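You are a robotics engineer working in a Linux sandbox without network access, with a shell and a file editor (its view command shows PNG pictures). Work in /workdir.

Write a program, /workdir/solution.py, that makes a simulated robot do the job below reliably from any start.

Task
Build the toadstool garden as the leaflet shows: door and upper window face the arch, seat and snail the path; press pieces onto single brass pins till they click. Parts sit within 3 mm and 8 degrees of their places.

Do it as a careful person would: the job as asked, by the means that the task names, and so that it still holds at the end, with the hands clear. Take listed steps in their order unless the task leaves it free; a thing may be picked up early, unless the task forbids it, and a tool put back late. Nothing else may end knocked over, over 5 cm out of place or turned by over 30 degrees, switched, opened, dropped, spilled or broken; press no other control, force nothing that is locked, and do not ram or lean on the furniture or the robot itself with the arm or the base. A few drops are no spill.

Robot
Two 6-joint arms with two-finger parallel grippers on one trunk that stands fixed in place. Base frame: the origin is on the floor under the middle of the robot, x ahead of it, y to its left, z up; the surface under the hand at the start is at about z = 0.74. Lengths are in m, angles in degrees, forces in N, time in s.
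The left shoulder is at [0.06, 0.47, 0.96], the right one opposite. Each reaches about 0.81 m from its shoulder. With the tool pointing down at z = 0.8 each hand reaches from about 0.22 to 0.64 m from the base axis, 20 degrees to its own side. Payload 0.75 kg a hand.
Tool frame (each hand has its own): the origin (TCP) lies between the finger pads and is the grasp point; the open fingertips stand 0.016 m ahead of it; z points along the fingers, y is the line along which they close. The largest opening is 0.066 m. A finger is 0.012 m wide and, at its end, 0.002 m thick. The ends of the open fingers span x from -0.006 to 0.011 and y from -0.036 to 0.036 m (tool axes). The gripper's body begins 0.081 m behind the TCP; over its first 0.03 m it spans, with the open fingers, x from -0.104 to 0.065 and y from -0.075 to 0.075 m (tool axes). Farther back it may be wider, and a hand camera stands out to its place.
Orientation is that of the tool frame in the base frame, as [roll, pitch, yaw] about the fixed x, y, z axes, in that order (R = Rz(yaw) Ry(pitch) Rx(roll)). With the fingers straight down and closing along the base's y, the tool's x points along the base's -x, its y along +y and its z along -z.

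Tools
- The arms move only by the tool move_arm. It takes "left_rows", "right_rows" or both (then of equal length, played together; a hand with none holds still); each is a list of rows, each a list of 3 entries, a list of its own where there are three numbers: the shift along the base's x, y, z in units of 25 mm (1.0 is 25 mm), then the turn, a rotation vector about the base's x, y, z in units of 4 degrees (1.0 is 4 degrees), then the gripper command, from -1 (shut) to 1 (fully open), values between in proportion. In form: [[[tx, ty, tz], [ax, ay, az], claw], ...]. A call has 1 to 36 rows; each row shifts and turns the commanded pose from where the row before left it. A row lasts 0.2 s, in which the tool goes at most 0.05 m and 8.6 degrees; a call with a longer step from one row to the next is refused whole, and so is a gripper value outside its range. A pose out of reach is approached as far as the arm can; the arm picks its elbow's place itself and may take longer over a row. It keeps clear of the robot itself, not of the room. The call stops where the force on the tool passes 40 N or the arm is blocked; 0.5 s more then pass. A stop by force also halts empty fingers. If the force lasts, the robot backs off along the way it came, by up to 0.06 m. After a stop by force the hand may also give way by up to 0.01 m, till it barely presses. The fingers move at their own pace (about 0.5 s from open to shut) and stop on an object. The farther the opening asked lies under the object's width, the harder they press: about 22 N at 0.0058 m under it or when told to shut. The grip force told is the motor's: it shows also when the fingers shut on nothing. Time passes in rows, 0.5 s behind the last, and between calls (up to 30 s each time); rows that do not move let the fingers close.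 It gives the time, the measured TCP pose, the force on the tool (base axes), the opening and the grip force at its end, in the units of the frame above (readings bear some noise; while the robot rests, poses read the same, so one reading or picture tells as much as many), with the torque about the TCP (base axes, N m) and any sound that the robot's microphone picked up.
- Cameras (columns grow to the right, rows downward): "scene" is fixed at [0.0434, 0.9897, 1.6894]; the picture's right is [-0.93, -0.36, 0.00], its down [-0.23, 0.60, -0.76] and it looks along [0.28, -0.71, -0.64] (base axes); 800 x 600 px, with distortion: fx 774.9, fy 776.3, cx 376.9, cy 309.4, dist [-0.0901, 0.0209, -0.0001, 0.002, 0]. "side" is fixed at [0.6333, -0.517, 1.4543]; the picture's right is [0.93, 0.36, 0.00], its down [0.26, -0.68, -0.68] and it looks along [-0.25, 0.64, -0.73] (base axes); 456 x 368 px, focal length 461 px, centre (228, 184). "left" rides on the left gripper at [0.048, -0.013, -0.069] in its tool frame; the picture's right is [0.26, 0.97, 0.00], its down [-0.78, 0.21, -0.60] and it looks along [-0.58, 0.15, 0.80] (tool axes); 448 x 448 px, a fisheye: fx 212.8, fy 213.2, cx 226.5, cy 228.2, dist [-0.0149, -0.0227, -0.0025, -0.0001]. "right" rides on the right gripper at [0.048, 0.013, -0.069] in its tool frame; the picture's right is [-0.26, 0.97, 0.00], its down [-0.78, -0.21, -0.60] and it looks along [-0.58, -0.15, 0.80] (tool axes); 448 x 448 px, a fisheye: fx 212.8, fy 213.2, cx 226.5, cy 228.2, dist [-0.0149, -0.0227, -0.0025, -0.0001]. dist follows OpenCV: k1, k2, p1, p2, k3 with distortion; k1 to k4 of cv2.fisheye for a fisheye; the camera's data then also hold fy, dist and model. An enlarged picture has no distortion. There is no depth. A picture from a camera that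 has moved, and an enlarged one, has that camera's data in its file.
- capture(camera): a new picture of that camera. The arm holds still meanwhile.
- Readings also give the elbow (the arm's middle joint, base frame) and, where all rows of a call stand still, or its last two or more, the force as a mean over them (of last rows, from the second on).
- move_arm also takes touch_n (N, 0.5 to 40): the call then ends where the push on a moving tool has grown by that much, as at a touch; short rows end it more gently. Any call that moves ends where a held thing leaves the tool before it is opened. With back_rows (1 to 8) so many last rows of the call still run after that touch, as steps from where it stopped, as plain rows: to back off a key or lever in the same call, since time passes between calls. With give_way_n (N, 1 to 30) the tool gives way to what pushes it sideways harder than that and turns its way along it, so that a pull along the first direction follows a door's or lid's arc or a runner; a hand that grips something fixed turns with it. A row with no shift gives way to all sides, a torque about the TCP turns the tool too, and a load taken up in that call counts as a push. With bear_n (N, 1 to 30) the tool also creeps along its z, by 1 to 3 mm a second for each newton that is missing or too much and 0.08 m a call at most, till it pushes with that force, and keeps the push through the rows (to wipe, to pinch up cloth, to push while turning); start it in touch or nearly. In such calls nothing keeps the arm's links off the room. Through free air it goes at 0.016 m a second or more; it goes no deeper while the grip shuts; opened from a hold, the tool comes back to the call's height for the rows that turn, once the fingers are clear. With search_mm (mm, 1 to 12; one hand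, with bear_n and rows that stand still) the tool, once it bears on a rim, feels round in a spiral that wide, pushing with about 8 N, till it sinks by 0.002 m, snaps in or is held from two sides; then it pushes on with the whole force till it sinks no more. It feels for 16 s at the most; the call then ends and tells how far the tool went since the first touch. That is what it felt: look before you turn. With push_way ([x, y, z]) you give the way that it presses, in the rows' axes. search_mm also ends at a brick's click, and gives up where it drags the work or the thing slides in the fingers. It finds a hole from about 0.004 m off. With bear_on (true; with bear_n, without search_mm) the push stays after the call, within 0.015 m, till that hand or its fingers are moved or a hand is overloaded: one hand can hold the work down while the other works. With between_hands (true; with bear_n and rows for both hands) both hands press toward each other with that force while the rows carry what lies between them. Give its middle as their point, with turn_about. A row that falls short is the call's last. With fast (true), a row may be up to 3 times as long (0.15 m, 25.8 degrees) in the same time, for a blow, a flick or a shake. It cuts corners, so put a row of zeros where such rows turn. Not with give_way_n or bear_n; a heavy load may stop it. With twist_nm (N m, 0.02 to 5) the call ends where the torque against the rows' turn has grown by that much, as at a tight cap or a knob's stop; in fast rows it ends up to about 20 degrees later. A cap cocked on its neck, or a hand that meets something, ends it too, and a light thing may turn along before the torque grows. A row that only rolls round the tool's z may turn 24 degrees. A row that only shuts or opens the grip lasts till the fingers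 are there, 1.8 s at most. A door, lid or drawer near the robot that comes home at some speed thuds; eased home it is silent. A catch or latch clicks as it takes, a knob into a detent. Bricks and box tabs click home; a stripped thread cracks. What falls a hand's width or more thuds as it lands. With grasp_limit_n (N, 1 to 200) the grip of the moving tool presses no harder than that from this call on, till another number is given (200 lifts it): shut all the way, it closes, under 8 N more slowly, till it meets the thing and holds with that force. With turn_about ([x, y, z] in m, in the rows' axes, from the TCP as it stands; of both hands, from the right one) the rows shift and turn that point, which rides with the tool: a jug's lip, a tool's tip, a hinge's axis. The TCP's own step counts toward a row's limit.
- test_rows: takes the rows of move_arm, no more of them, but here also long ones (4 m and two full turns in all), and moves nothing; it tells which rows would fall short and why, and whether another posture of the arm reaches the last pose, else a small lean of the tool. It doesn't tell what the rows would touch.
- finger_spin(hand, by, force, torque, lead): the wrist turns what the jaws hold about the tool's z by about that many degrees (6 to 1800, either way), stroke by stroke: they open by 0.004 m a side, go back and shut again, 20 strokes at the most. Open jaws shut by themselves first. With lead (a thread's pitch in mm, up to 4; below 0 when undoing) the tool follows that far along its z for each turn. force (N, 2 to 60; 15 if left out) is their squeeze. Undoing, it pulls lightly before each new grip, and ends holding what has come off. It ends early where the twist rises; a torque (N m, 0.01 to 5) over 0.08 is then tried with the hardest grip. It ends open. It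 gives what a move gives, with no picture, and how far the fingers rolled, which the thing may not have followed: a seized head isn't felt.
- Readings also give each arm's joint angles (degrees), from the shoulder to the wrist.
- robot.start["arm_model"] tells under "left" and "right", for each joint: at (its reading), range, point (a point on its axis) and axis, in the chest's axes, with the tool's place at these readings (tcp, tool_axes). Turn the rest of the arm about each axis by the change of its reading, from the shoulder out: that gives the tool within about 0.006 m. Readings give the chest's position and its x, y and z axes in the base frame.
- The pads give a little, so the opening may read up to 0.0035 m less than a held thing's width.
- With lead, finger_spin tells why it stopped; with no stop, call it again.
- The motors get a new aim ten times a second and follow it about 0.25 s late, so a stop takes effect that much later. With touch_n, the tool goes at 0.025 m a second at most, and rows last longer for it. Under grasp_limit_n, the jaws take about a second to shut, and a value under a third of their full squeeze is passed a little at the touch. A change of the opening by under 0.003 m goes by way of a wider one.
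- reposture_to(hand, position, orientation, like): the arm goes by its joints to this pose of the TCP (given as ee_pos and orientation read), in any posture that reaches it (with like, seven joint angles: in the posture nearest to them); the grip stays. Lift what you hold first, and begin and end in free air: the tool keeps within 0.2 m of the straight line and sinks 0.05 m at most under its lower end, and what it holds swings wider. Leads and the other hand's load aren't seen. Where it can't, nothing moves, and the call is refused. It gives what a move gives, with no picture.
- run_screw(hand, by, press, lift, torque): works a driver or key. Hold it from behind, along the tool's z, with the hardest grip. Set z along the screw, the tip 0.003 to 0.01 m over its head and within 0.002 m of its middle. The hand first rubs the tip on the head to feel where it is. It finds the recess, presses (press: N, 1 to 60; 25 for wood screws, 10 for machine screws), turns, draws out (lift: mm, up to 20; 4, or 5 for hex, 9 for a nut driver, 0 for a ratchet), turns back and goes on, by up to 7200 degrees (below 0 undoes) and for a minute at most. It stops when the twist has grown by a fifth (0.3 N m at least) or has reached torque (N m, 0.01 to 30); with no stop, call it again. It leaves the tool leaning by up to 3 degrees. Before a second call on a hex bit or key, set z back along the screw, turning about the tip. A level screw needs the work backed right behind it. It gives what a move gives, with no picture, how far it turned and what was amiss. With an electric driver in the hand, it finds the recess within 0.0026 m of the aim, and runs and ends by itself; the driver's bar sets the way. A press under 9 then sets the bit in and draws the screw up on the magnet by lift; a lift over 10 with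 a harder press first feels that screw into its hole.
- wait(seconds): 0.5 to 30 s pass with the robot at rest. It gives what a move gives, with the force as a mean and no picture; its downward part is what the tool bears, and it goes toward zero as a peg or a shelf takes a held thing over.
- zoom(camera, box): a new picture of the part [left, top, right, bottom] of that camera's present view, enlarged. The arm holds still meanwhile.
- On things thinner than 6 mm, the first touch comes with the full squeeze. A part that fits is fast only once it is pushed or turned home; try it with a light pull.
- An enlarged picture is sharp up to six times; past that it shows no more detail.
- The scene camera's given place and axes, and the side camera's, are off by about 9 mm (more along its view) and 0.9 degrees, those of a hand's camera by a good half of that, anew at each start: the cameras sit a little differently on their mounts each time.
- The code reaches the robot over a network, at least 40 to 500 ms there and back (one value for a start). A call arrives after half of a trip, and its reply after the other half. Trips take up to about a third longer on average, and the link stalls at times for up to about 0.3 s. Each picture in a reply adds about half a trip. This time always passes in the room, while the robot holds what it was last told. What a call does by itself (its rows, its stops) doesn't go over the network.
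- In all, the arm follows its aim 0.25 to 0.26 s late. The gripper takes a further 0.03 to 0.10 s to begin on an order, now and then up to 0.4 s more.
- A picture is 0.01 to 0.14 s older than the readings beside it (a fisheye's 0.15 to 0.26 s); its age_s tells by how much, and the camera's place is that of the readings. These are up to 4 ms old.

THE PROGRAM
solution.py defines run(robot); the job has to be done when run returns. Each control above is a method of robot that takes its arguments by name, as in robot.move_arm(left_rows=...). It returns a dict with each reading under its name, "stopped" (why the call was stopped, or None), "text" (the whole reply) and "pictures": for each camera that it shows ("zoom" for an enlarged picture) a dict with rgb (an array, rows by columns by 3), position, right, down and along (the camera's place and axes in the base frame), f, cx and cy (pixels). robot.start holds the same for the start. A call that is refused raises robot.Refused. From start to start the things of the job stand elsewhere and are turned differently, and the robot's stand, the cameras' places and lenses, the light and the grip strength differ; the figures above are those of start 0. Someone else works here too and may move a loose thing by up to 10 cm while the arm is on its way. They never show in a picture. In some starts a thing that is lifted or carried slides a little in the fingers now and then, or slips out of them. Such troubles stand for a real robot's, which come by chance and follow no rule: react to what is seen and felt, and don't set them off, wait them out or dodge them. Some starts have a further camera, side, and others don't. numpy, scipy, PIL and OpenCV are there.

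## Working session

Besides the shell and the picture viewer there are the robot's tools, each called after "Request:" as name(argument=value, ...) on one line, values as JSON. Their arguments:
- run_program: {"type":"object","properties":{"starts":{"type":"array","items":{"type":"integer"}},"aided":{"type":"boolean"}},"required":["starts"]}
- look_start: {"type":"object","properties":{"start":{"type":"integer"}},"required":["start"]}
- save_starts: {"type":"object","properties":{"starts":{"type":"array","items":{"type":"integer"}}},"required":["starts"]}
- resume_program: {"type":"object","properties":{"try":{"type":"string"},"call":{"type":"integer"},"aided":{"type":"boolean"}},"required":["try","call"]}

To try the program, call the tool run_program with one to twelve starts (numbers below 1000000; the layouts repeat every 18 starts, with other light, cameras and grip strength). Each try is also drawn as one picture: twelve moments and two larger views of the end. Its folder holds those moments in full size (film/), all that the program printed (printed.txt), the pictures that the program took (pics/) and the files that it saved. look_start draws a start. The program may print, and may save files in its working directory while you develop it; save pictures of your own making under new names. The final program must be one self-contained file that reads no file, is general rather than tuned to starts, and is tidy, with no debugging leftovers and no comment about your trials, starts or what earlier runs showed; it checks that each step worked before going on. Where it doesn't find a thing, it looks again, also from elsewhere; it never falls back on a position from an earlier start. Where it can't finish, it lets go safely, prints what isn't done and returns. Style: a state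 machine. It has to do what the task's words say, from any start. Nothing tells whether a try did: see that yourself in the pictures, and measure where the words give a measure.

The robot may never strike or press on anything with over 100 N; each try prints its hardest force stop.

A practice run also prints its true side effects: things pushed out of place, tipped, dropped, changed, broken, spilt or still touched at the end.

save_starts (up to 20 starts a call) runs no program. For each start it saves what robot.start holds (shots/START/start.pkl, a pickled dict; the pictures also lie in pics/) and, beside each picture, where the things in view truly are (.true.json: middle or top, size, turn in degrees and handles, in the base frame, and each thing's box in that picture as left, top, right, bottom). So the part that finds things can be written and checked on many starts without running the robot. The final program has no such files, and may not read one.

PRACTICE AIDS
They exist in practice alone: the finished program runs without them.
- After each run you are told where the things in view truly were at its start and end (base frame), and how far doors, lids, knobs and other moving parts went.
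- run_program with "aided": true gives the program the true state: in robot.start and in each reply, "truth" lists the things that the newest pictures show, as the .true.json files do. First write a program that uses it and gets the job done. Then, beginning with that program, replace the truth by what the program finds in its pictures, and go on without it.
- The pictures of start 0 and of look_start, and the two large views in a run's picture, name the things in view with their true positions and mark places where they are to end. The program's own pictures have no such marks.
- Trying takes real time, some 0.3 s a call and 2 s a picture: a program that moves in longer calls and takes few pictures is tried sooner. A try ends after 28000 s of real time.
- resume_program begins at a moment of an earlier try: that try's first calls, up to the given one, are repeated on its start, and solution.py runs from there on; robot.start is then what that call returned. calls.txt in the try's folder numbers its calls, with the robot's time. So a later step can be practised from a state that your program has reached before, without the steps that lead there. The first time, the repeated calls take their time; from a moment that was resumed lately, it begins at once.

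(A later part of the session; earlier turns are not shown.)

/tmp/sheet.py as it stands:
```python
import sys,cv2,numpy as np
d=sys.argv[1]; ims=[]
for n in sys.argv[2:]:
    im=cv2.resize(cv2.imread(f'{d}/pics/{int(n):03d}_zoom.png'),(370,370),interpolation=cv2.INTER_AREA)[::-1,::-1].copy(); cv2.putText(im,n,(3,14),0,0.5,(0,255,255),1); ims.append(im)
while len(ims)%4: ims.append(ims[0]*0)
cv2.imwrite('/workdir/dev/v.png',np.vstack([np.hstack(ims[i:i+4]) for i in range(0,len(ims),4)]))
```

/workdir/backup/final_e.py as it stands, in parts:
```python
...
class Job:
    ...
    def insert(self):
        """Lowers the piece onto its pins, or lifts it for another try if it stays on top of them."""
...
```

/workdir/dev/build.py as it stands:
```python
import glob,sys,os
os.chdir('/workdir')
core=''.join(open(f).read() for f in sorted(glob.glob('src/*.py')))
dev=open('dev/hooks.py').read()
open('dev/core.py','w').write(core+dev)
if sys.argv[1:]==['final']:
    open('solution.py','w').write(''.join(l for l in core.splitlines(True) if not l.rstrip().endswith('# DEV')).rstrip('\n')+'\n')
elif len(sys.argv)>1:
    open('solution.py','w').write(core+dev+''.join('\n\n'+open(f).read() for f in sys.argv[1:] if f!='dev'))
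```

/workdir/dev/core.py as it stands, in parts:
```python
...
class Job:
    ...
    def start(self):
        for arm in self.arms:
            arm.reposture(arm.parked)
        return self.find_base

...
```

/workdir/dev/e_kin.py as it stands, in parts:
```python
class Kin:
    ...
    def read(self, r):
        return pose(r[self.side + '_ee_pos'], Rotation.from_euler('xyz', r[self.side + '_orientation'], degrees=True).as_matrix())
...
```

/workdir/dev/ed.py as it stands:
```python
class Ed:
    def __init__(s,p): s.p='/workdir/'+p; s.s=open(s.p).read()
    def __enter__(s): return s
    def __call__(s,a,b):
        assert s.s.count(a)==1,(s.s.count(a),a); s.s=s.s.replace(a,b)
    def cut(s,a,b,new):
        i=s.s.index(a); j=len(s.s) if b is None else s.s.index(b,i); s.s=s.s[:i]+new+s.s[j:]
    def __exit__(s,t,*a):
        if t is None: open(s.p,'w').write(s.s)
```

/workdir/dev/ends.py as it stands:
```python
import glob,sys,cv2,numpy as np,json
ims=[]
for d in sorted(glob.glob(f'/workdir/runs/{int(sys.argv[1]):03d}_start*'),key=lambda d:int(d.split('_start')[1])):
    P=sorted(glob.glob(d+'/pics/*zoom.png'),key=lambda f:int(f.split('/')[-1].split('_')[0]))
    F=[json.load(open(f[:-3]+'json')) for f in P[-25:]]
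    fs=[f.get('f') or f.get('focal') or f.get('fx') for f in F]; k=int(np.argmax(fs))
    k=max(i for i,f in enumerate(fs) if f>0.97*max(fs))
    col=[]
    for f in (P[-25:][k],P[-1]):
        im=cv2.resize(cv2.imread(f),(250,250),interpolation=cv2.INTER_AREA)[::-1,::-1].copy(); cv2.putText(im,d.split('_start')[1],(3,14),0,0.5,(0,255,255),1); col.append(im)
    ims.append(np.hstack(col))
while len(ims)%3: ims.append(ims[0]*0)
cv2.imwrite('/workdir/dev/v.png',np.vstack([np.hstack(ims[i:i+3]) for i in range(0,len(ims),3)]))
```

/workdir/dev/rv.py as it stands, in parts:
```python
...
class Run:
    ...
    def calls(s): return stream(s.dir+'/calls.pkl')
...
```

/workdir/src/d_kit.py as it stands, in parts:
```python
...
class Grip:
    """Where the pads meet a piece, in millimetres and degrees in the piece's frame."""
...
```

```bash
cd /workdir && cat > solution.py <<'E'
import numpy as np
def show(tag, r):
    print(tag, r['right_ee_pos'], r['right_orientation'], 'F', r['right_ft_force'], 'T', r['right_ft_torque'], r['right_opening'], r['right_grip_force'], r.get('stopped'))
def run(robot):
    for claw in (-0.2, -1, -0.2, -1, -1):
        r = robot.move_arm(right_rows=[[[0, 0, 0], [0, 0, 0], claw]]); show(claw, r)
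        robot.zoom(camera='right', box=[130, 110, 330, 310])
E
sed -n 1,60p src/i_room.py | grep -n "MARGIN\|def opening" ; grep -n "def opening" -A6 src/i_room.py
```

```text
138:    def opening(self, margin):
139-        return min(self.span + 2 * margin, FULL_OPENING)
140-
141-    def shifted(self, tool):
142-        stance = copy.copy(self)
143-        stance.tool = tool
144-        return stance
```

Request:
resume_program(try="047_start188", call=332)

```text
start 188: the program ran to its end; ended at 624 s after 10 calls; force stops 1, the hardest at 40 N; side effects: garden lamp is still touched; picture: runs/050_start188/film.png
truly, at the start (base frame, m): garden base middle [0.47, -0.099, 0.753], turned -89.0 degrees; picket fence middle [0.542, -0.284, 0.755], turned -153.0 degrees; picket fence middle [0.605, -0.135, 0.755], turned -176.0 degrees; picket fence middle [0.68, -0.268, 0.755], turned 84.0 degrees; picket fence middle [0.723, -0.301, 0.755], turned -50.0 degrees; rose arch middle [0.594, -0.203, 0.768], turned -75.0 degrees; blue garden seat middle [0.586, -0.341, 0.755], turned -130.0 degrees; orange snail middle [0.486, -0.277, 0.756], turned 51.0 degrees; battery tea light middle [0.292, 0.161, 0.757], turned -133.0 degrees; lower cottage storey middle [0.397, 0.143, 0.763], turned -67.0 degrees; upper cottage storey middle [0.485, 0.142, 0.767], turned -110.0 degrees; red cottage roof middle [0.585, 0.13, 0.771], turned -92.0 degrees; stone well middle [0.357, -0.252, 0.75], turned -85.0 degrees; tiny yellow toadstool middle [0.427, -0.266, 0.758], turned -28.0 degrees; tiny purple toadstool middle [0.326, -0.172, 0.758], turned -133.0 degrees; tiny orange toadstool middle [0.282, -0.25, 0.758], turned 111.0 degrees
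truly, at the end (base frame, m): garden base middle [0.47, -0.099, 0.753], turned -89.0 degrees; picket fence middle [0.436, -0.206, 0.773], turned -179.0 degrees; picket fence middle [0.398, -0.045, 0.773], turned -88.0 degrees; picket fence middle [0.432, 0.006, 0.773], turned 1.0 degrees; picket fence middle [0.4, -0.155, 0.773], turned -89.0 degrees; rose arch middle [0.399, -0.1, 0.786], turned -88.0 degrees; blue garden seat middle [0.437, -0.133, 0.773], turned -179.0 degrees; orange snail middle [0.489, -0.195, 0.774], turned -88.0 degrees; battery tea light middle [0.292, 0.161, 0.757], turned -133.0 degrees; lower cottage storey middle [0.397, 0.143, 0.763], turned -67.0 degrees; upper cottage storey middle [0.485, 0.142, 0.767], turned -110.0 degrees; red cottage roof middle [0.585, 0.13, 0.771], turned -92.0 degrees; stone well middle [0.357, -0.252, 0.75], turned -85.0 degrees; tiny yellow toadstool middle [0.427, -0.266, 0.758], turned -28.0 degrees; tiny purple toadstool middle [0.326, -0.172, 0.758], turned -133.0 degrees; tiny orange toadstool middle [0.282, -0.25, 0.758], turned 111.0 degrees
-0.2 [0.2757, -0.3424, 0.7646] [179.4, 1.7, -148.1] F [-0.3, 0.5, 1.7] T [-0.04, 0.09, -0.09] 0.0266 0.1 None
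-1 [0.2761, -0.3426, 0.7657] [179.5, 1.7, -148.0] F [-0.5, -1.2, 2.9] T [0.01, -0.11, 0.05] 0.0109 31.1 stopped in row 1 (right hand): the force on the tool passed its limit at 40 N (the readings are from after the stop); the commanded pose is now the measured one
-0.2 [0.2764, -0.3425, 0.7656] [179.6, 1.8, -147.9] F [0.9, -1.3, 1.5] T [-0.01, 0.06, 0.03] 0.0263 0.0 None
-1 [0.2765, -0.3424, 0.7656] [179.6, 1.9, -147.9] F [0.4, -1.0, 3.0] T [-0.05, 0.12, 0.04] 0.0109 31.3 None
-1 [0.2765, -0.3424, 0.7656] [179.6, 1.9, -147.8] F [-0.5, -0.3, 2.5] T [-0.02, 0.08, 0.03] 0.0109 30.7 None
```

```bash
cd /workdir && cat > solution.py <<'E'
import numpy as np
def run(robot):
    def mv(dz, claw, n=1, **kw): return robot.move_arm(right_rows=[[[0, 0, dz / 25], [0, 0, 0], claw]] * n, **kw)
    c = lambda w: w / 33 - 1
    def arm(z):
        mv(0, c(27)); r = mv(8, c(27))
        for _ in range(12):
            miss = (z - r['right_ee_pos'][2]) * 1000
            if miss > -0.4: break
            r = mv(max(min(miss * 0.7, -0.6), -4), c(27))
        return r
    def show(tag, a, r): print(tag, a['right_ee_pos'][2], 'rise', round(1000 * (r['right_ee_pos'][2] - a['right_ee_pos'][2]), 1), r['right_ft_force'], r['right_opening'], r['right_grip_force'], 'STOP' if r['stopped'] else '')
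    for z in (0.7646, 0.7630, 0.7662):
        a = arm(z); show('plain', a, mv(0, -1))
        a = arm(z); mv(0, c(15)); show('two', a, mv(0, -1))
        a = arm(z); show('ramp', a, robot.move_arm(right_rows=[[[0, 0, 0], [0, 0, 0], c(w)] for w in (18, 14, 11, 8, 5, 0)]))
E
```

```text
(no output)
```

Request:
resume_program(try="047_start188", call=332)

```text
start 188: the program ran to its end; ended at 701 s after 62 calls; force stops 0; side effects: garden lamp is still touched; picture: runs/051_start188/film.png
truly, at the start (base frame, m): garden base middle [0.47, -0.099, 0.753], turned -89.0 degrees; picket fence middle [0.542, -0.284, 0.755], turned -153.0 degrees; picket fence middle [0.605, -0.135, 0.755], turned -176.0 degrees; picket fence middle [0.68, -0.268, 0.755], turned 84.0 degrees; picket fence middle [0.723, -0.301, 0.755], turned -50.0 degrees; rose arch middle [0.594, -0.203, 0.768], turned -75.0 degrees; blue garden seat middle [0.586, -0.341, 0.755], turned -130.0 degrees; orange snail middle [0.486, -0.277, 0.756], turned 51.0 degrees; battery tea light middle [0.292, 0.161, 0.757], turned -133.0 degrees; lower cottage storey middle [0.397, 0.143, 0.763], turned -67.0 degrees; upper cottage storey middle [0.485, 0.142, 0.767], turned -110.0 degrees; red cottage roof middle [0.585, 0.13, 0.771], turned -92.0 degrees; stone well middle [0.357, -0.252, 0.75], turned -85.0 degrees; tiny yellow toadstool middle [0.427, -0.266, 0.758], turned -28.0 degrees; tiny purple toadstool middle [0.326, -0.172, 0.758], turned -133.0 degrees; tiny orange toadstool middle [0.282, -0.25, 0.758], turned 111.0 degrees
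truly, at the end (base frame, m): garden base middle [0.47, -0.099, 0.753], turned -89.0 degrees; picket fence middle [0.436, -0.206, 0.773], turned -179.0 degrees; picket fence middle [0.398, -0.045, 0.773], turned -88.0 degrees; picket fence middle [0.432, 0.006, 0.773], turned 1.0 degrees; picket fence middle [0.4, -0.155, 0.773], turned -89.0 degrees; rose arch middle [0.399, -0.1, 0.786], turned -88.0 degrees; blue garden seat middle [0.437, -0.133, 0.773], turned -179.0 degrees; orange snail middle [0.489, -0.195, 0.774], turned -88.0 degrees; battery tea light middle [0.292, 0.161, 0.757], turned -133.0 degrees; lower cottage storey middle [0.397, 0.143, 0.763], turned -67.0 degrees; upper cottage storey middle [0.485, 0.142, 0.767], turned -110.0 degrees; red cottage roof middle [0.585, 0.13, 0.771], turned -92.0 degrees; stone well middle [0.357, -0.252, 0.75], turned -85.0 degrees; tiny yellow toadstool middle [0.427, -0.266, 0.758], turned -28.0 degrees; tiny purple toadstool middle [0.326, -0.172, 0.758], turned -133.0 degrees; tiny orange toadstool middle [0.282, -0.25, 0.758], turned 111.0 degrees
plain 0.7646 rise 1.4 [-4.3, -1.1, 14.8] 0.0104 31.1 
two 0.7641 rise -0.4 [-2.3, -1.3, 5.8] 0.0123 31.0 
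ramp 0.7648 rise -0.1 [0.1, -0.2, 6.5] 0.0118 31.2 
plain 0.7628 rise 0.1 [-0.7, 0.2, 10.2] 0.0129 31.1 
two 0.7633 rise -0.1 [-0.9, -1.7, 7.2] 0.0129 31.3 
ramp 0.763 rise -0.3 [0.6, -1.4, 9.5] 0.0134 31.0 
plain 0.7666 rise 0.0 [3.6, 0.4, 0.2] 0.0104 30.8 
two 0.7663 rise -0.7 [1.5, -1.1, 3.2] 0.0109 30.3 
ramp 0.7654 rise -0.4 [0.5, 1.0, 4.1] 0.0115 31.1
```

```bash
cd /workdir && cp backup/final_e.py solution.py && python - <<'E'
import glob,re,numpy as np
rows=[]
for f in sorted(glob.glob('runs/0[2-4]*/log.txt')):
    L=open(f).read().split('\n'); cur=None
    for i,l in enumerate(L):
        if ' ITEM ' in l: cur=l if ' lamp ' in l else None
        if cur and '  down ' in l: down=[float(x) for x in re.findall(r'-?\d+\.?\d*',l.split('down')[1])]
        if cur and '  shut ' in l:
            v=[float(x) for x in re.findall(r'-?\d+\.?\d*',l.split('shut')[1])]
            held=next((x for x in L[i:i+12] if '  held ' in x),None)
            h=[float(x) for x in re.findall(r'-?\d+\.?\d*',held.split('held')[1])] if held else [0]*9
            rows.append((f[5:-8],float(cur.split('tilt')[1].split()[0]),v[0],v[1],down[2],round(v[4]-down[2],1),h[2:8],h[-1]))
rows=[r for r in rows if r[3]<13]
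print(len(rows))
for t in sorted({r[1] for r in rows}):
    R=[r for r in rows if r[1]==t]; print('tilt',t,len(R),'opening',np.round(np.percentile([r[2] for r in R],[0,25,50,75,100]),1),'rise',np.round(np.percentile([r[5] for r in R],[0,50,100]),1),'down z',np.round(np.percentile([r[4] for r in R],[0,50,100]),1),'held dz',np.round(np.percentile([r[6][2] for r in R],[0,50,100]),1))
for r in rows:
    if r[1]<12: print(r)
E
grep -h "^LAMP" -A5 runs/01[7-9]_start*/solution.py | grep Grip | sort | uniq -c
```

```text
103
tilt -1.0 1 opening [11. 11. 11. 11. 11.] rise [-0.9 -0.9 -0.9] down z [0.5 0.5 0.5] held dz [0.3 0.3 0.3]
tilt 0.0 4 opening [11.2 11.3 11.6 12.1 12.6] rise [0.  0.1 0.8] down z [-1.1  0.2  1. ] held dz [-0.1  0.5  1.5]
tilt 0.09 1 opening [4.9 4.9 4.9 4.9 4.9] rise [-1.1 -1.1 -1.1] down z [0.2 0.2 0.2] held dz [0. 0. 0.]
tilt 0.68 1 opening [4.9 4.9 4.9 4.9 4.9] rise [-0.7 -0.7 -0.7] down z [-0.2 -0.2 -0.2] held dz [0. 0. 0.]
tilt 0.77 1 opening [9.9 9.9 9.9 9.9 9.9] rise [0.1 0.1 0.1] down z [-0.3 -0.3 -0.3] held dz [-1.1 -1.1 -1.1]
tilt 10.0 24 opening [10.4 11.1 11.6 12.2 13.7] rise [-0.4  0.4  3.1] down z [-1.2  0.1  0.9] held dz [-0.5  0.3  2. ]
tilt 20.0 20 opening [10.1 11.  11.2 11.7 14. ] rise [-2.4  1.2  3. ] down z [-1.6  0.2  1. ] held dz [-0.6  0.3  1.9]
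tilt 30.0 32 opening [ 9.9 10.8 11.1 11.9 13.7] rise [0.  1.6 3.9] down z [-2.5 -0.2  0.9] held dz [-0.6  1.1  3.3]
tilt 40.0 11 opening [10.1 11.  11.2 12.1 12.3] rise [-0.4  1.   2.2] down z [-2.3  0.   0.8] held dz [-0.1  0.7  2.5]
tilt 46.0 5 opening [10.1 10.5 10.7 11.1 16.3] rise [-3.   1.4  2.4] down z [-1.1 -0.6  0.9] held dz [-2.3 -1.3  0.6]
tilt 58.0 3 opening [ 4.4  7.4 10.3 10.4 10.6] rise [-0.4  0.1  0.1] down z [-0.3  0.7  0.7] held dz [-1.   0.   1.2]
('020_start45', 10.0, 12.8, 11.8, -1.1, 0.3, [0.6, 0.1, 1.5, 0.0, -3.7, 0.0], 10.7)
('020_start45', 10.0, 10.9, 11.8, -0.7, 2.3, [-1.9, -0.1, -0.1, 0.2, -0.7, -0.8], 10.7)
('020_start55', 10.0, 11.6, 11.8, 0.9, 0.3, [0.3, 0.0, -0.2, -0.0, -1.9, 0.0], 11.3)
('020_start55', 10.0, 12.5, 11.8, -0.4, 0.1, [-0.4, -0.3, 1.4, -1.4, 0.4, 1.6], 10.8)
('022_start55', 10.0, 12.2, 11.8, -0.6, 0.4, [-0.7, 0.0, 1.0, -0.7, -0.2, -1.4], 11.2)
('022_start55', 10.0, 11.8, 11.8, 0.2, -0.3, [0.2, -0.1, 0.2, -0.5, -2.3, -0.7], 11.4)
('022_start62', 0.0, 11.9, 11.8, -0.2, 0.1, [0.4, 0.1, 0.6, -0.3, 0.0, 0.6], 10.9)
('023_start67', 10.0, 11.5, 11.8, 0.9, 0.0, [0.4, 0.1, 0.3, -0.1, -1.8, -0.4], 10.4)
('024_start73', 10.0, 12.2, 11.8, 0.8, -0.1, [0, 0, 0, 0, 0, 0], 0)
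('024_start73', 0.09, 4.9, 11.8, 0.2, -1.1, [0, 0, 0, 0, 0, 0], 0)
('024_start73', 0.68, 4.9, 11.8, -0.2, -0.7, [0, 0, 0, 0, 0, 0], 0)
('024_start73', 0.77, 9.9, 11.8, -0.3, 0.1, [-5.2, -0.8, -1.1, 1.5, 6.7, -6.0], 9.9)
('024_start73', -1.0, 11.0, 11.8, 0.5, -0.9, [0.6, 0.2, 0.3, -1.0, -0.4, 1.1], 11.0)
('025_start80', 0.0, 11.3, 11.8, 0.6, 0.1, [0.2, -0.1, 0.4, -0.4, 0.2, -0.1], 11.0)
('025_start85', 10.0, 11.6, 11.8, -0.4, 1.0, [-0.3, 0.1, 0.4, -0.2, -0.6, -0.2], 10.9)
('026_start91', 10.0, 12.4, 11.8, -0.2, 0.7, [-0.4, -0.1, 1.2, -1.4, -0.9, -0.6], 11.2)
('026_start91', 10.0, 11.5, 11.8, 0.9, -0.4, [-0.2, -0.1, 0.5, -0.6, -1.3, 0.1], 10.8)
('032_start117', 10.0, 13.7, 11.8, 0.5, -0.1, [-0.2, 0.3, 2.0, 0.4, -0.7, 0.8], 10.7)
('032_start117', 10.0, 11.8, 11.8, 0.3, 0.0, [-0.3, -0.1, 0.9, 0.5, -1.1, -0.6], 11.1)
('037_start122', 0.0, 12.6, 11.8, -1.1, 0.8, [0.6, -0.1, 1.5, 0.3, 0.1, 0.1], 10.8)
('037_start122', 10.0, 10.4, 11.8, 0.7, 1.9, [-1.2, 0.1, -0.5, -0.0, -0.5, 0.1], 10.4)
('037_start123', 10.0, 11.8, 11.8, 0.1, 0.1, [0.5, 0.1, 0.3, -0.6, -2.3, 0.1], 11.3)
('037_start142', 10.0, 11.2, 11.8, -0.0, 0.3, [-0.2, 0.1, -0.1, -0.4, -0.7, 0.6], 11.2)
('037_start145', 10.0, 11.0, 11.8, 0.6, 0.8, [-0.4, 0.0, -0.3, 0.1, -1.5, 1.7], 11.0)
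('037_start145', 10.0, 10.6, 11.8, -1.2, 3.1, [-0.8, 0.1, -0.3, -0.1, 0.3, 0.0], 10.6)
('040_start152', 0.0, 11.2, 11.8, 1.0, 0.0, [0.3, -0.0, -0.1, -0.5, -0.3, 0.1], 10.9)
('040_start157', 10.0, 11.5, 11.8, 0.3, 0.5, [-0.3, 0.0, -0.2, -0.2, -1.1, 0.9], 11.2)
('040_start159', 10.0, 10.4, 11.8, 0.1, 1.9, [-1.7, -0.1, 0.1, -1.1, -0.7, 0.2], 10.4)
('040_start160', 10.0, 12.4, 11.8, -0.6, 0.2, [0.1, 0.0, 1.7, -0.2, -2.6, 0.5], 10.5)
('041_start160', 10.0, 11.5, 11.8, 0.2, 0.9, [0.4, 0.1, 0.7, -0.2, -2.3, 0.8], 10.5)
('046_start181', 10.0, 10.9, 11.8, 0.1, 1.3, [-1.6, 0.2, -0.0, -0.0, -1.5, -0.2], 10.9)
('046_start181', 10.0, 11.2, 11.8, -0.7, 1.1, [-2.9, -0.2, 0.6, -0.5, -2.4, -0.8], 10.9)
      8             [Grip((0, 0, 12), 11.6)], clicks=True)
      8             [Grip((0, 0, 12), 11.8), Grip((0, 0, 15), 11.8, cost=3), Grip((0, 0, 54.5), 16.9, cost=15)], clicks=True)
      4             [Grip((0, 0, 14), 11.6)], clicks=True)
```

```bash
cd /workdir && python - <<'E'
import sys; sys.path.insert(0,'dev')
from ed import Ed
with Ed('src/d_kit.py') as e: e("Grip((0, 0, 14.5), 11.8)","Grip((0, 0, 15.5), 11.8)")
E
python dev/build.py && python dev/build.py final && python -m py_compile solution.py && cp solution.py backup/final_f.py && rm -rf backup/src_f && cp -r src backup/src_f && diff backup/final_e.py solution.py; md5sum solution.py
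```

```text
291c291
<             [Grip((0, 0, 14.5), 11.8), Grip((0, 0, 54.5), 16.9, cost=15)], clicks=True, falls=[91])
---
>             [Grip((0, 0, 15.5), 11.8), Grip((0, 0, 54.5), 16.9, cost=15)], clicks=True, falls=[91])
8952703dcc6ffa94fe55ae26aab6b837  solution.py
```

Request:
run_program(starts=[197,198,199,200,201,202,203,204,206])

```text
start 197: the program ran to its end; ended at 1003 s after 763 calls; force stops 0; side effects: none; picture: runs/052_start197/film.png
truly, at the start (base frame, m): garden base middle [0.482, 0.112, 0.753], turned -90.0 degrees; picket fence middle [0.391, -0.103, 0.755], turned -113.0 degrees; picket fence middle [0.616, -0.095, 0.755], turned -97.0 degrees; picket fence middle [0.626, 0.116, 0.755], turned -68.0 degrees; picket fence middle [0.562, -0.123, 0.755], turned 97.0 degrees; rose arch middle [0.506, -0.078, 0.768], turned -65.0 degrees; blue garden seat middle [0.348, 0.001, 0.755], turned -141.0 degrees; orange snail middle [0.671, -0.144, 0.756], turned -138.0 degrees; battery tea light middle [0.331, 0.066, 0.757], turned -99.0 degrees; lower cottage storey middle [0.43, 0.33, 0.763], turned -69.0 degrees; upper cottage storey middle [0.319, 0.265, 0.767], turned 168.0 degrees; red cottage roof middle [0.59, 0.334, 0.771], turned -90.0 degrees; stone well middle [0.455, -0.063, 0.75], turned 135.0 degrees; tiny yellow toadstool middle [0.309, -0.059, 0.758], turned -6.0 degrees; tiny purple toadstool middle [0.344, 0.13, 0.758], turned -17.0 degrees; tiny orange toadstool middle [0.274, 0.11, 0.758], turned 15.0 degrees
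truly, at the end (base frame, m): garden base middle [0.482, 0.112, 0.753], turned -90.0 degrees; picket fence middle [0.411, 0.057, 0.773], turned -91.0 degrees; picket fence middle [0.411, 0.167, 0.773], turned -90.0 degrees; picket fence middle [0.446, 0.218, 0.773], turned 1.0 degrees; picket fence middle [0.446, 0.007, 0.773], turned 0.0 degrees; rose arch middle [0.41, 0.112, 0.786], turned -90.0 degrees; blue garden seat middle [0.449, 0.079, 0.773], turned 179.0 degrees; orange snail middle [0.499, 0.016, 0.774], turned -91.0 degrees; battery tea light middle [0.513, 0.113, 0.775], turned -43.0 degrees; lower cottage storey middle [0.514, 0.113, 0.781], turned -90.0 degrees; upper cottage storey middle [0.514, 0.112, 0.824], turned -90.0 degrees; red cottage roof middle [0.514, 0.113, 0.872], turned -120.0 degrees; stone well middle [0.448, 0.039, 0.768], turned 165.0 degrees; tiny yellow toadstool middle [0.492, 0.184, 0.776], turned 24.0 degrees; tiny purple toadstool middle [0.446, 0.182, 0.776], turned -46.0 degrees; tiny orange toadstool middle [0.49, 0.057, 0.776], turned 144.0 degrees
the garden is built

start 198: the program ran to its end; ended at 1157 s after 811 calls; force stops 0; side effects: none; picture: runs/052_start198/film.png
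truly, at the start (base frame, m): garden base middle [0.483, 0.111, 0.753], turned -89.0 degrees; picket fence middle [0.615, 0.216, 0.755], turned -56.0 degrees; picket fence middle [0.584, -0.132, 0.755], turned 158.0 degrees; picket fence middle [0.453, -0.077, 0.755], turned 178.0 degrees; picket fence middle [0.448, -0.12, 0.755], turned -8.0 degrees; rose arch middle [0.514, -0.063, 0.768], turned -60.0 degrees; blue garden seat middle [0.572, -0.052, 0.755], turned 84.0 degrees; orange snail middle [0.338, 0.153, 0.756], turned 91.0 degrees; battery tea light middle [0.309, 0.095, 0.757], turned -41.0 degrees; lower cottage storey middle [0.397, 0.292, 0.763], turned 96.0 degrees; upper cottage storey middle [0.486, 0.342, 0.767], turned -116.0 degrees; red cottage roof middle [0.608, 0.333, 0.771], turned 93.0 degrees; stone well middle [0.646, -0.138, 0.75], turned -21.0 degrees; tiny yellow toadstool middle [0.359, 0.001, 0.758], turned -83.0 degrees; tiny purple toadstool middle [0.3, -0.092, 0.758], turned -153.0 degrees; tiny orange toadstool middle [0.309, 0.033, 0.758], turned 163.0 degrees
truly, at the end (base frame, m): garden base middle [0.483, 0.111, 0.753], turned -89.0 degrees; picket fence middle [0.413, 0.056, 0.773], turned -89.0 degrees; picket fence middle [0.446, 0.217, 0.773], turned 1.0 degrees; picket fence middle [0.448, 0.004, 0.773], turned -179.0 degrees; picket fence middle [0.411, 0.165, 0.773], turned 91.0 degrees; rose arch middle [0.412, 0.11, 0.786], turned -88.0 degrees; blue garden seat middle [0.45, 0.078, 0.773], turned 179.0 degrees; orange snail middle [0.501, 0.014, 0.774], turned -90.0 degrees; battery tea light middle [0.515, 0.11, 0.775], turned -31.0 degrees; lower cottage storey middle [0.515, 0.11, 0.781], turned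 -89.0 degrees; upper cottage storey middle [0.515, 0.111, 0.824], turned -89.0 degrees; red cottage roof middle [0.515, 0.111, 0.872], turned 64.0 degrees; stone well middle [0.45, 0.037, 0.768], turned 38.0 degrees; tiny yellow toadstool middle [0.492, 0.183, 0.776], turned -62.0 degrees; tiny purple toadstool middle [0.446, 0.18, 0.776], turned 165.0 degrees; tiny orange toadstool middle [0.492, 0.056, 0.776], turned -149.0 degrees
trouble: the seat is not where it was
the garden is built

start 199: the program ran to its end; ended at 1364 s after 832 calls; force stops 0; side effects: none; picture: runs/052_start199/film.png
truly, at the start (base frame, m): garden base middle [0.482, 0.062, 0.753], turned -90.0 degrees; picket fence middle [0.612, -0.186, 0.755], turned 32.0 degrees; picket fence middle [0.368, -0.159, 0.755], turned 65.0 degrees; picket fence middle [0.321, 0.099, 0.755], turned 147.0 degrees; picket fence middle [0.491, -0.184, 0.755], turned -113.0 degrees; rose arch middle [0.522, -0.113, 0.768], turned -78.0 degrees; blue garden seat middle [0.636, -0.059, 0.755], turned 136.0 degrees; orange snail middle [0.626, -0.006, 0.756], turned 87.0 degrees; battery tea light middle [0.282, 0.33, 0.757], turned 86.0 degrees; lower cottage storey middle [0.351, 0.264, 0.763], turned 9.0 degrees; upper cottage storey middle [0.468, 0.259, 0.767], turned -89.0 degrees; red cottage roof middle [0.595, 0.271, 0.771], turned -101.0 degrees; stone well middle [0.294, -0.187, 0.75], turned 145.0 degrees; tiny yellow toadstool middle [0.423, -0.139, 0.758], turned -74.0 degrees; tiny purple toadstool middle [0.337, -0.013, 0.758], turned 152.0 degrees; tiny orange toadstool middle [0.36, -0.084, 0.758], turned -124.0 degrees
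truly, at the end (base frame, m): garden base middle [0.482, 0.062, 0.753], turned -90.0 degrees; picket fence middle [0.411, 0.007, 0.773], turned 90.0 degrees; picket fence middle [0.446, -0.044, 0.773], turned 0.0 degrees; picket fence middle [0.445, 0.169, 0.773], turned -180.0 degrees; picket fence middle [0.411, 0.117, 0.773], turned -90.0 degrees; rose arch middle [0.411, 0.062, 0.786], turned -90.0 degrees; blue garden seat middle [0.449, 0.029, 0.773], turned 180.0 degrees; orange snail middle [0.498, -0.034, 0.774], turned -90.0 degrees; battery tea light middle [0.514, 0.062, 0.775], turned -62.0 degrees; lower cottage storey middle [0.514, 0.063, 0.781], turned -90.0 degrees; upper cottage storey middle [0.514, 0.063, 0.824], turned -90.0 degrees; red cottage roof middle [0.514, 0.063, 0.872], turned -101.0 degrees; stone well middle [0.448, -0.011, 0.768], turned 88.0 degrees; tiny yellow toadstool middle [0.492, 0.134, 0.776], turned -146.0 degrees; tiny purple toadstool middle [0.446, 0.132, 0.776], turned 159.0 degrees; tiny orange toadstool middle [0.49, 0.007, 0.776], turned -109.0 degrees
trouble: the lower storey is not where it was
the garden is built

start 200: the program ran to its end; ended at 1004 s after 815 calls; force stops 0; side effects: none; picture: runs/052_start200/film.png
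truly, at the start (base frame, m): garden base middle [0.487, 0.069, 0.753], turned -87.0 degrees; picket fence middle [0.611, -0.115, 0.755], turned 32.0 degrees; picket fence middle [0.692, -0.188, 0.755], turned -119.0 degrees; picket fence middle [0.418, -0.118, 0.755], turned 102.0 degrees; picket fence middle [0.509, -0.144, 0.755], turned 151.0 degrees; rose arch middle [0.62, -0.005, 0.768], turned -72.0 degrees; blue garden seat middle [0.602, -0.176, 0.755], turned -98.0 degrees; orange snail middle [0.27, 0.028, 0.756], turned -107.0 degrees; battery tea light middle [0.321, -0.079, 0.757], turned 168.0 degrees; lower cottage storey middle [0.404, 0.257, 0.763], turned -78.0 degrees; upper cottage storey middle [0.485, 0.292, 0.767], turned -110.0 degrees; red cottage roof middle [0.582, 0.262, 0.771], turned -90.0 degrees; stone well middle [0.429, -0.211, 0.75], turned -57.0 degrees; tiny yellow toadstool middle [0.344, 0.134, 0.758], turned 47.0 degrees; tiny purple toadstool middle [0.494, -0.196, 0.758], turned -137.0 degrees; tiny orange toadstool middle [0.347, -0.005, 0.758], turned 41.0 degrees
truly, at the end (base frame, m): garden base middle [0.486, 0.069, 0.753], turned -87.0 degrees; picket fence middle [0.413, 0.121, 0.773], turned 93.0 degrees; picket fence middle [0.445, 0.173, 0.773], turned 3.0 degrees; picket fence middle [0.418, 0.011, 0.773], turned 92.0 degrees; picket fence middle [0.455, -0.038, 0.773], turned -177.0 degrees; rose arch middle [0.415, 0.066, 0.786], turned 92.0 degrees; blue garden seat middle [0.454, 0.035, 0.773], turned -178.0 degrees; orange snail middle [0.508, -0.027, 0.774], turned -88.0 degrees; battery tea light middle [0.518, 0.071, 0.775], turned -166.0 degrees; lower cottage storey middle [0.517, 0.071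, 0.781], turned -87.0 degrees; upper cottage storey middle [0.517, 0.071, 0.824], turned -87.0 degrees; red cottage roof middle [0.516, 0.071, 0.872], turned -117.0 degrees; stone well middle [0.456, -0.005, 0.768], turned -43.0 degrees; tiny yellow toadstool middle [0.493, 0.141, 0.776], turned 71.0 degrees; tiny purple toadstool middle [0.447, 0.137, 0.776], turned -169.0 degrees; tiny orange toadstool middle [0.497, 0.014, 0.776], turned 54.0 degrees
the garden is built

start 201: the program ran to its end; ended at 1149 s after 914 calls; force stops 0; side effects: none; picture: runs/052_start201/film.png
truly, at the start (base frame, m): garden base middle [0.458, 0.012, 0.753], turned -86.0 degrees; picket fence middle [0.587, -0.269, 0.755], turned 100.0 degrees; picket fence middle [0.602, 0.121, 0.755], turned 141.0 degrees; picket fence middle [0.313, -0.248, 0.755], turned -156.0 degrees; picket fence middle [0.318, -0.087, 0.755], turned -3.0 degrees; rose arch middle [0.601, -0.041, 0.768], turned -72.0 degrees; blue garden seat middle [0.331, -0.145, 0.755], turned 89.0 degrees; orange snail middle [0.629, -0.127, 0.756], turned -64.0 degrees; battery tea light middle [0.326, 0.19, 0.757], turned -97.0 degrees; lower cottage storey middle [0.402, 0.21, 0.763], turned -63.0 degrees; upper cottage storey middle [0.487, 0.228, 0.767], turned -114.0 degrees; red cottage roof middle [0.593, 0.248, 0.771], turned -87.0 degrees; stone well middle [0.624, -0.188, 0.75], turned -104.0 degrees; tiny yellow toadstool middle [0.388, -0.204, 0.758], turned 133.0 degrees; tiny purple toadstool middle [0.315, -0.199, 0.758], turned 122.0 degrees; tiny orange toadstool middle [0.458, -0.198, 0.758], turned -121.0 degrees
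truly, at the end (base frame, m): garden base middle [0.458, 0.011, 0.753], turned -86.0 degrees; picket fence middle [0.414, 0.115, 0.773], turned -176.0 degrees; picket fence middle [0.384, 0.061, 0.773], turned 94.0 degrees; picket fence middle [0.39, -0.048, 0.773], turned -87.0 degrees; picket fence middle [0.428, -0.097, 0.773], turned 4.0 degrees; rose arch middle [0.387, 0.006, 0.786], turned -86.0 degrees; blue garden seat middle [0.427, -0.024, 0.773], turned -176.0 degrees; orange snail middle [0.481, -0.083, 0.774], turned -87.0 degrees; battery tea light middle [0.489, 0.013, 0.775], turned 13.0 degrees; lower cottage storey middle [0.49, 0.015, 0.781], turned -86.0 degrees; upper cottage storey middle [0.491, 0.014, 0.824], turned -88.0 degrees; red cottage roof middle [0.491, 0.014, 0.872], turned -125.0 degrees; stone well middle [0.429, -0.064, 0.768], turned -45.0 degrees; tiny yellow toadstool middle [0.463, 0.084, 0.776], turned -164.0 degrees; tiny purple toadstool middle [0.417, 0.079, 0.776], turned 109.0 degrees; tiny orange toadstool middle [0.469, -0.043, 0.776], turned -51.0 degrees
trouble: the lower storey is not where it was
trouble: the arm was stopped: stopped in row 8 (left hand): the held thing left the tool; the commanded pose is now the measured one
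the garden is built

start 202: the program ran to its end; ended at 1410 s after 856 calls; force stops 0; side effects: none; picture: runs/052_start202/film.png
truly, at the start (base frame, m): garden base middle [0.476, 0.07, 0.753], turned 89.0 degrees; picket fence middle [0.632, -0.169, 0.755], turned 120.0 degrees; picket fence middle [0.547, -0.189, 0.755], turned -136.0 degrees; picket fence middle [0.631, 0.144, 0.755], turned 12.0 degrees; picket fence middle [0.371, -0.105, 0.755], turned -93.0 degrees; rose arch middle [0.503, -0.121, 0.768], turned -113.0 degrees; blue garden seat middle [0.405, -0.182, 0.755], turned 36.0 degrees; orange snail middle [0.657, -0.077, 0.756], turned 75.0 degrees; battery tea light middle [0.272, 0.097, 0.757], turned -102.0 degrees; lower cottage storey middle [0.406, 0.245, 0.763], turned -80.0 degrees; upper cottage storey middle [0.498, 0.301, 0.767], turned -131.0 degrees; red cottage roof middle [0.618, 0.28, 0.771], turned -73.0 degrees; stone well middle [0.434, -0.133, 0.75], turned -102.0 degrees; tiny yellow toadstool middle [0.352, 0.058, 0.758], turned -104.0 degrees; tiny purple toadstool middle [0.297, -0.146, 0.758], turned -131.0 degrees; tiny orange toadstool middle [0.3, 0.191, 0.758], turned -56.0 degrees
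truly, at the end (base frame, m): garden base middle [0.476, 0.07, 0.753], turned 89.0 degrees; picket fence middle [0.547, 0.014, 0.773], turned 89.0 degrees; picket fence middle [0.51, -0.037, 0.773], turned 179.0 degrees; picket fence middle [0.548, 0.124, 0.773], turned -92.0 degrees; picket fence middle [0.514, 0.175, 0.773], turned -1.0 degrees; rose arch middle [0.547, 0.069, 0.786], turned -91.0 degrees; blue garden seat middle [0.509, 0.102, 0.773], turned -1.0 degrees; orange snail middle [0.461, 0.166, 0.774], turned 89.0 degrees; battery tea light middle [0.445, 0.07, 0.775], turned 49.0 degrees; lower cottage storey middle [0.444, 0.071, 0.781], turned 90.0 degrees; upper cottage storey middle [0.445, 0.07, 0.824], turned 89.0 degrees; red cottage roof middle [0.445, 0.07, 0.872], turned -104.0 degrees; stone well middle [0.511, 0.142, 0.768], turned -90.0 degrees; tiny yellow toadstool middle [0.465, -0.002, 0.776], turned -121.0 degrees; tiny purple toadstool middle [0.511, -0.001, 0.776], turned -174.0 degrees; tiny orange toadstool middle [0.469, 0.125, 0.776], turned 33.0 degrees
the garden is built

start 203: the program ran to its end; ended at 1218 s after 730 calls; force stops 0; side effects: none; picture: runs/052_start203/film.png
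truly, at the start (base frame, m): garden base middle [0.487, -0.077, 0.753], turned -178.0 degrees; picket fence middle [0.709, -0.314, 0.755], turned -129.0 degrees; picket fence middle [0.656, -0.23, 0.755], turned 94.0 degrees; picket fence middle [0.426, -0.268, 0.755], turned 76.0 degrees; picket fence middle [0.479, -0.242, 0.755], turned -115.0 degrees; rose arch middle [0.597, -0.28, 0.768], turned -84.0 degrees; blue garden seat middle [0.49, -0.341, 0.755], turned -51.0 degrees; orange snail middle [0.574, -0.217, 0.756], turned -92.0 degrees; battery tea light middle [0.318, 0.142, 0.757], turned -91.0 degrees; lower cottage storey middle [0.394, 0.066, 0.763], turned -76.0 degrees; upper cottage storey middle [0.425, 0.158, 0.767], turned -101.0 degrees; red cottage roof middle [0.618, 0.077, 0.771], turned -92.0 degrees; stone well middle [0.283, -0.262, 0.75], turned -46.0 degrees; tiny yellow toadstool middle [0.288, -0.315, 0.758], turned 20.0 degrees; tiny purple toadstool middle [0.337, -0.356, 0.758], turned -176.0 degrees; tiny orange toadstool middle [0.575, -0.337, 0.758], turned 130.0 degrees
truly, at the end (base frame, m): garden base middle [0.486, -0.078, 0.753], turned -178.0 degrees; picket fence middle [0.539, -0.005, 0.773], turned -178.0 degrees; picket fence middle [0.591, -0.037, 0.773], turned 91.0 degrees; picket fence middle [0.429, -0.009, 0.773], turned 2.0 degrees; picket fence middle [0.379, -0.046, 0.773], turned -89.0 degrees; rose arch middle [0.484, -0.006, 0.786], turned -178.0 degrees; blue garden seat middle [0.452, -0.046, 0.773], turned 92.0 degrees; orange snail middle [0.39, -0.098, 0.774], turned -178.0 degrees; battery tea light middle [0.488, -0.109, 0.775], turned -94.0 degrees; lower cottage storey middle [0.488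, -0.109, 0.781], turned -178.0 degrees; upper cottage storey middle [0.489, -0.108, 0.824], turned -179.0 degrees; red cottage roof middle [0.489, -0.108, 0.872], turned -88.0 degrees; stone well middle [0.412, -0.046, 0.768], turned -103.0 degrees; tiny yellow toadstool middle [0.559, -0.085, 0.776], turned -33.0 degrees; tiny purple toadstool middle [0.555, -0.039, 0.776], turned -126.0 degrees; tiny orange toadstool middle [0.432, -0.087, 0.776], turned 158.0 degrees
the garden is built

start 204: the program ran to its end; ended at 1382 s after 910 calls; force stops 0; side effects: none; picture: runs/052_start204/film.png
truly, at the start (base frame, m): garden base middle [0.482, 0.062, 0.753], turned -90.0 degrees; picket fence middle [0.336, -0.148, 0.755], turned -14.0 degrees; picket fence middle [0.403, -0.161, 0.755], turned 48.0 degrees; picket fence middle [0.64, 0.05, 0.755], turned -79.0 degrees; picket fence middle [0.355, 0.013, 0.755], turned 127.0 degrees; rose arch middle [0.487, -0.122, 0.768], turned -84.0 degrees; blue garden seat middle [0.498, -0.191, 0.755], turned 101.0 degrees; orange snail middle [0.366, 0.075, 0.756], turned -85.0 degrees; battery tea light middle [0.416, 0.321, 0.757], turned -167.0 degrees; lower cottage storey middle [0.383, 0.245, 0.763], turned -58.0 degrees; upper cottage storey middle [0.512, 0.319, 0.767], turned -101.0 degrees; red cottage roof middle [0.621, 0.26, 0.771], turned -177.0 degrees; stone well middle [0.372, -0.097, 0.75], turned -59.0 degrees; tiny yellow toadstool middle [0.611, -0.158, 0.758], turned 107.0 degrees; tiny purple toadstool middle [0.661, -0.195, 0.758], turned -87.0 degrees; tiny orange toadstool middle [0.64, -0.044, 0.758], turned -56.0 degrees
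truly, at the end (base frame, m): garden base middle [0.482, 0.062, 0.753], turned -90.0 degrees; picket fence middle [0.411, 0.007, 0.773], turned 90.0 degrees; picket fence middle [0.446, -0.044, 0.773], turned 0.0 degrees; picket fence middle [0.446, 0.168, 0.773], turned 0.0 degrees; picket fence middle [0.411, 0.117, 0.773], turned 90.0 degrees; rose arch middle [0.411, 0.062, 0.786], turned -90.0 degrees; blue garden seat middle [0.449, 0.029, 0.773], turned 179.0 degrees; orange snail middle [0.498, -0.034, 0.774], turned -89.0 degrees; battery tea light middle [0.513, 0.063, 0.775], turned 71.0 degrees; lower cottage storey middle [0.513, 0.063, 0.781], turned -90.0 degrees; upper cottage storey middle [0.514, 0.062, 0.824], turned -89.0 degrees; red cottage roof middle [0.514, 0.062, 0.872], turned 168.0 degrees; stone well middle [0.448, -0.011, 0.768], turned 14.0 degrees; tiny yellow toadstool middle [0.492, 0.134, 0.776], turned -171.0 degrees; tiny purple toadstool middle [0.446, 0.132, 0.776], turned -90.0 degrees; tiny orange toadstool middle [0.49, 0.007, 0.776], turned 23.0 degrees
trouble: the lower storey is not where it was
the garden is built

start 206: the program ran to its end; ended at 1247 s after 837 calls; force stops 0; side effects: none; picture: runs/052_start206/film.png
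truly, at the start (base frame, m): garden base middle [0.47, -0.099, 0.753], turned -89.0 degrees; picket fence middle [0.542, -0.284, 0.755], turned -153.0 degrees; picket fence middle [0.605, -0.135, 0.755], turned -176.0 degrees; picket fence middle [0.68, -0.268, 0.755], turned 84.0 degrees; picket fence middle [0.723, -0.301, 0.755], turned -50.0 degrees; rose arch middle [0.594, -0.203, 0.768], turned -75.0 degrees; blue garden seat middle [0.586, -0.341, 0.755], turned -130.0 degrees; orange snail middle [0.486, -0.277, 0.756], turned 51.0 degrees; battery tea light middle [0.292, 0.161, 0.757], turned -133.0 degrees; lower cottage storey middle [0.397, 0.143, 0.763], turned -67.0 degrees; upper cottage storey middle [0.485, 0.142, 0.767], turned -110.0 degrees; red cottage roof middle [0.585, 0.13, 0.771], turned -92.0 degrees; stone well middle [0.357, -0.252, 0.75], turned -85.0 degrees; tiny yellow toadstool middle [0.427, -0.266, 0.758], turned -28.0 degrees; tiny purple toadstool middle [0.326, -0.172, 0.758], turned -133.0 degrees; tiny orange toadstool middle [0.282, -0.25, 0.758], turned 111.0 degrees
truly, at the end (base frame, m): garden base middle [0.47, -0.1, 0.753], turned -89.0 degrees; picket fence middle [0.435, -0.206, 0.773], turned -179.0 degrees; picket fence middle [0.397, -0.047, 0.773], turned -89.0 degrees; picket fence middle [0.431, 0.005, 0.773], turned 1.0 degrees; picket fence middle [0.4, -0.157, 0.773], turned -89.0 degrees; rose arch middle [0.398, -0.101, 0.786], turned -89.0 degrees; blue garden seat middle [0.437, -0.134, 0.773], turned -179.0 degrees; orange snail middle [0.488, -0.196, 0.774], turned -88.0 degrees; battery tea light middle [0.501, -0.099, 0.775], turned -43.0 degrees; lower cottage storey middle [0.502,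 -0.099, 0.781], turned -89.0 degrees; upper cottage storey middle [0.502, -0.098, 0.824], turned -89.0 degrees; red cottage roof middle [0.501, -0.098, 0.872], turned -151.0 degrees; stone well middle [0.437, -0.173, 0.768], turned -34.0 degrees; tiny yellow toadstool middle [0.478, -0.027, 0.776], turned 16.0 degrees; tiny purple toadstool middle [0.432, -0.03, 0.776], turned -91.0 degrees; tiny orange toadstool middle [0.479, -0.154, 0.776], turned -44.0 degrees
trouble: the arm was stopped: stopped in row 8 (right hand): the held thing left the tool; the commanded pose is now the measured one
the garden is built
```

```bash
cd /workdir && python dev/ends.py 052; python - <<'E'
import re
for s in (201,206):
    L=[l.split() for l in open(f'/workdir/runs/052_start{s}/calls.txt')]
    t=''.join('z' if l[3]=='zoom' else 'm' for l in L)
    import glob
    P=sorted(int(f.split('/')[-1].split('_')[0]) for f in glob.glob(f'/workdir/runs/052_start{s}/pics/*zoom.png'))
    for m in re.finditer(r'(m{1,2}z){9,}',t):
        k=t[:m.start()].count('z'); print(s,m.start()+1,m.end(),P[max(k-2,0):k+3])
E
```

```text
201 2 88 [5, 7, 9]
201 674 696 [705, 721, 725, 727, 729]
201 698 721 [744, 746, 750, 752, 754]
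201 769 810 [808, 811, 823, 825, 827]
206 2 92 [5, 9, 11]
206 487 507 [513, 526, 537, 539, 542]
206 509 529 [554, 556, 560, 562, 565]
```

View /workdir/dev/v.png

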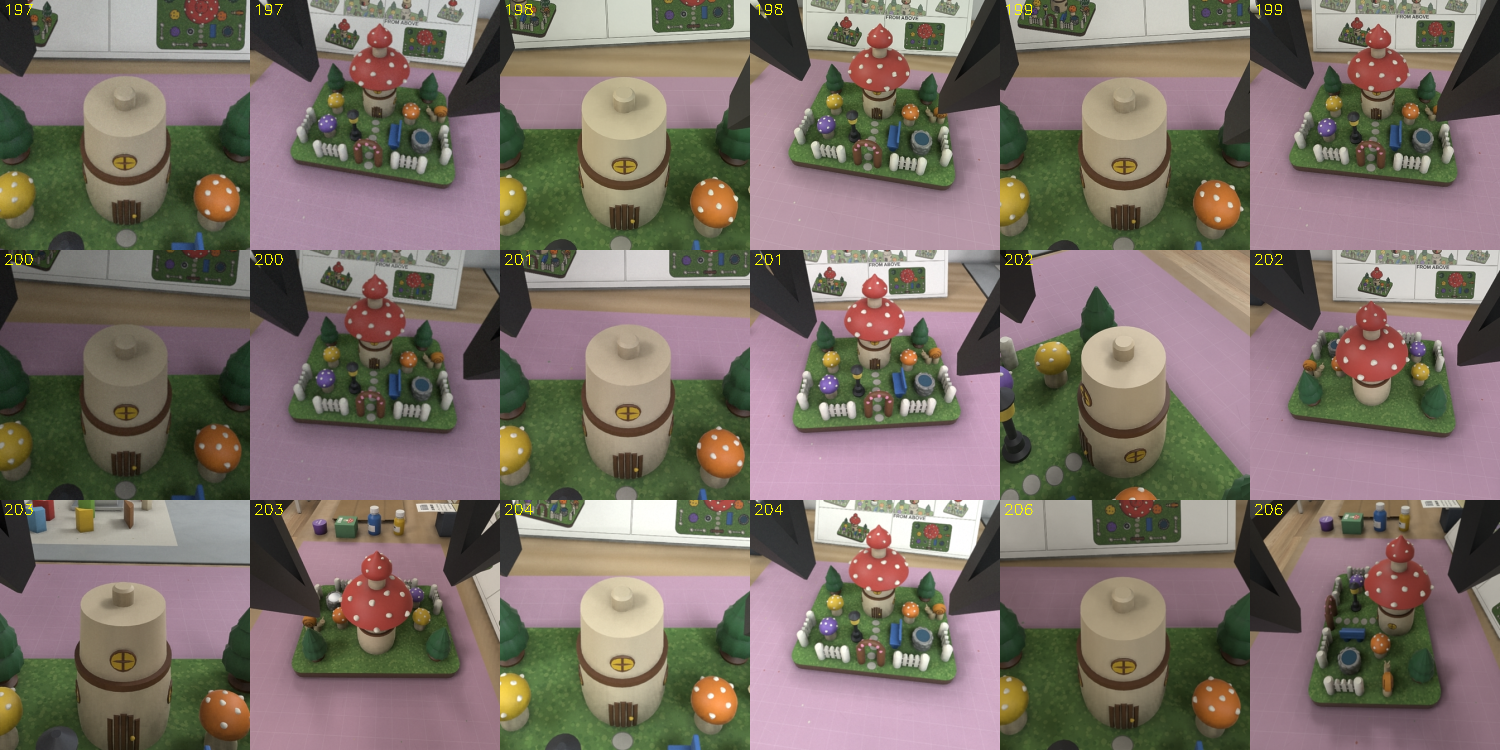

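```bash
cd /workdir && python /tmp/sheet.py runs/052_start201 811 825 827 832 2>/dev/null || python /tmp/sheet.py runs/052_start201 811 823 825 827; cp dev/v.png /tmp/a.png; python /tmp/sheet.py runs/052_start206 526 537 539 542; python -c "
import cv2,numpy as np
cv2.imwrite('/workdir/dev/v.png',np.vstack([cv2.imread('/tmp/a.png'),cv2.imread('/workdir/dev/v.png')]))"
```

```text
(no output)
```

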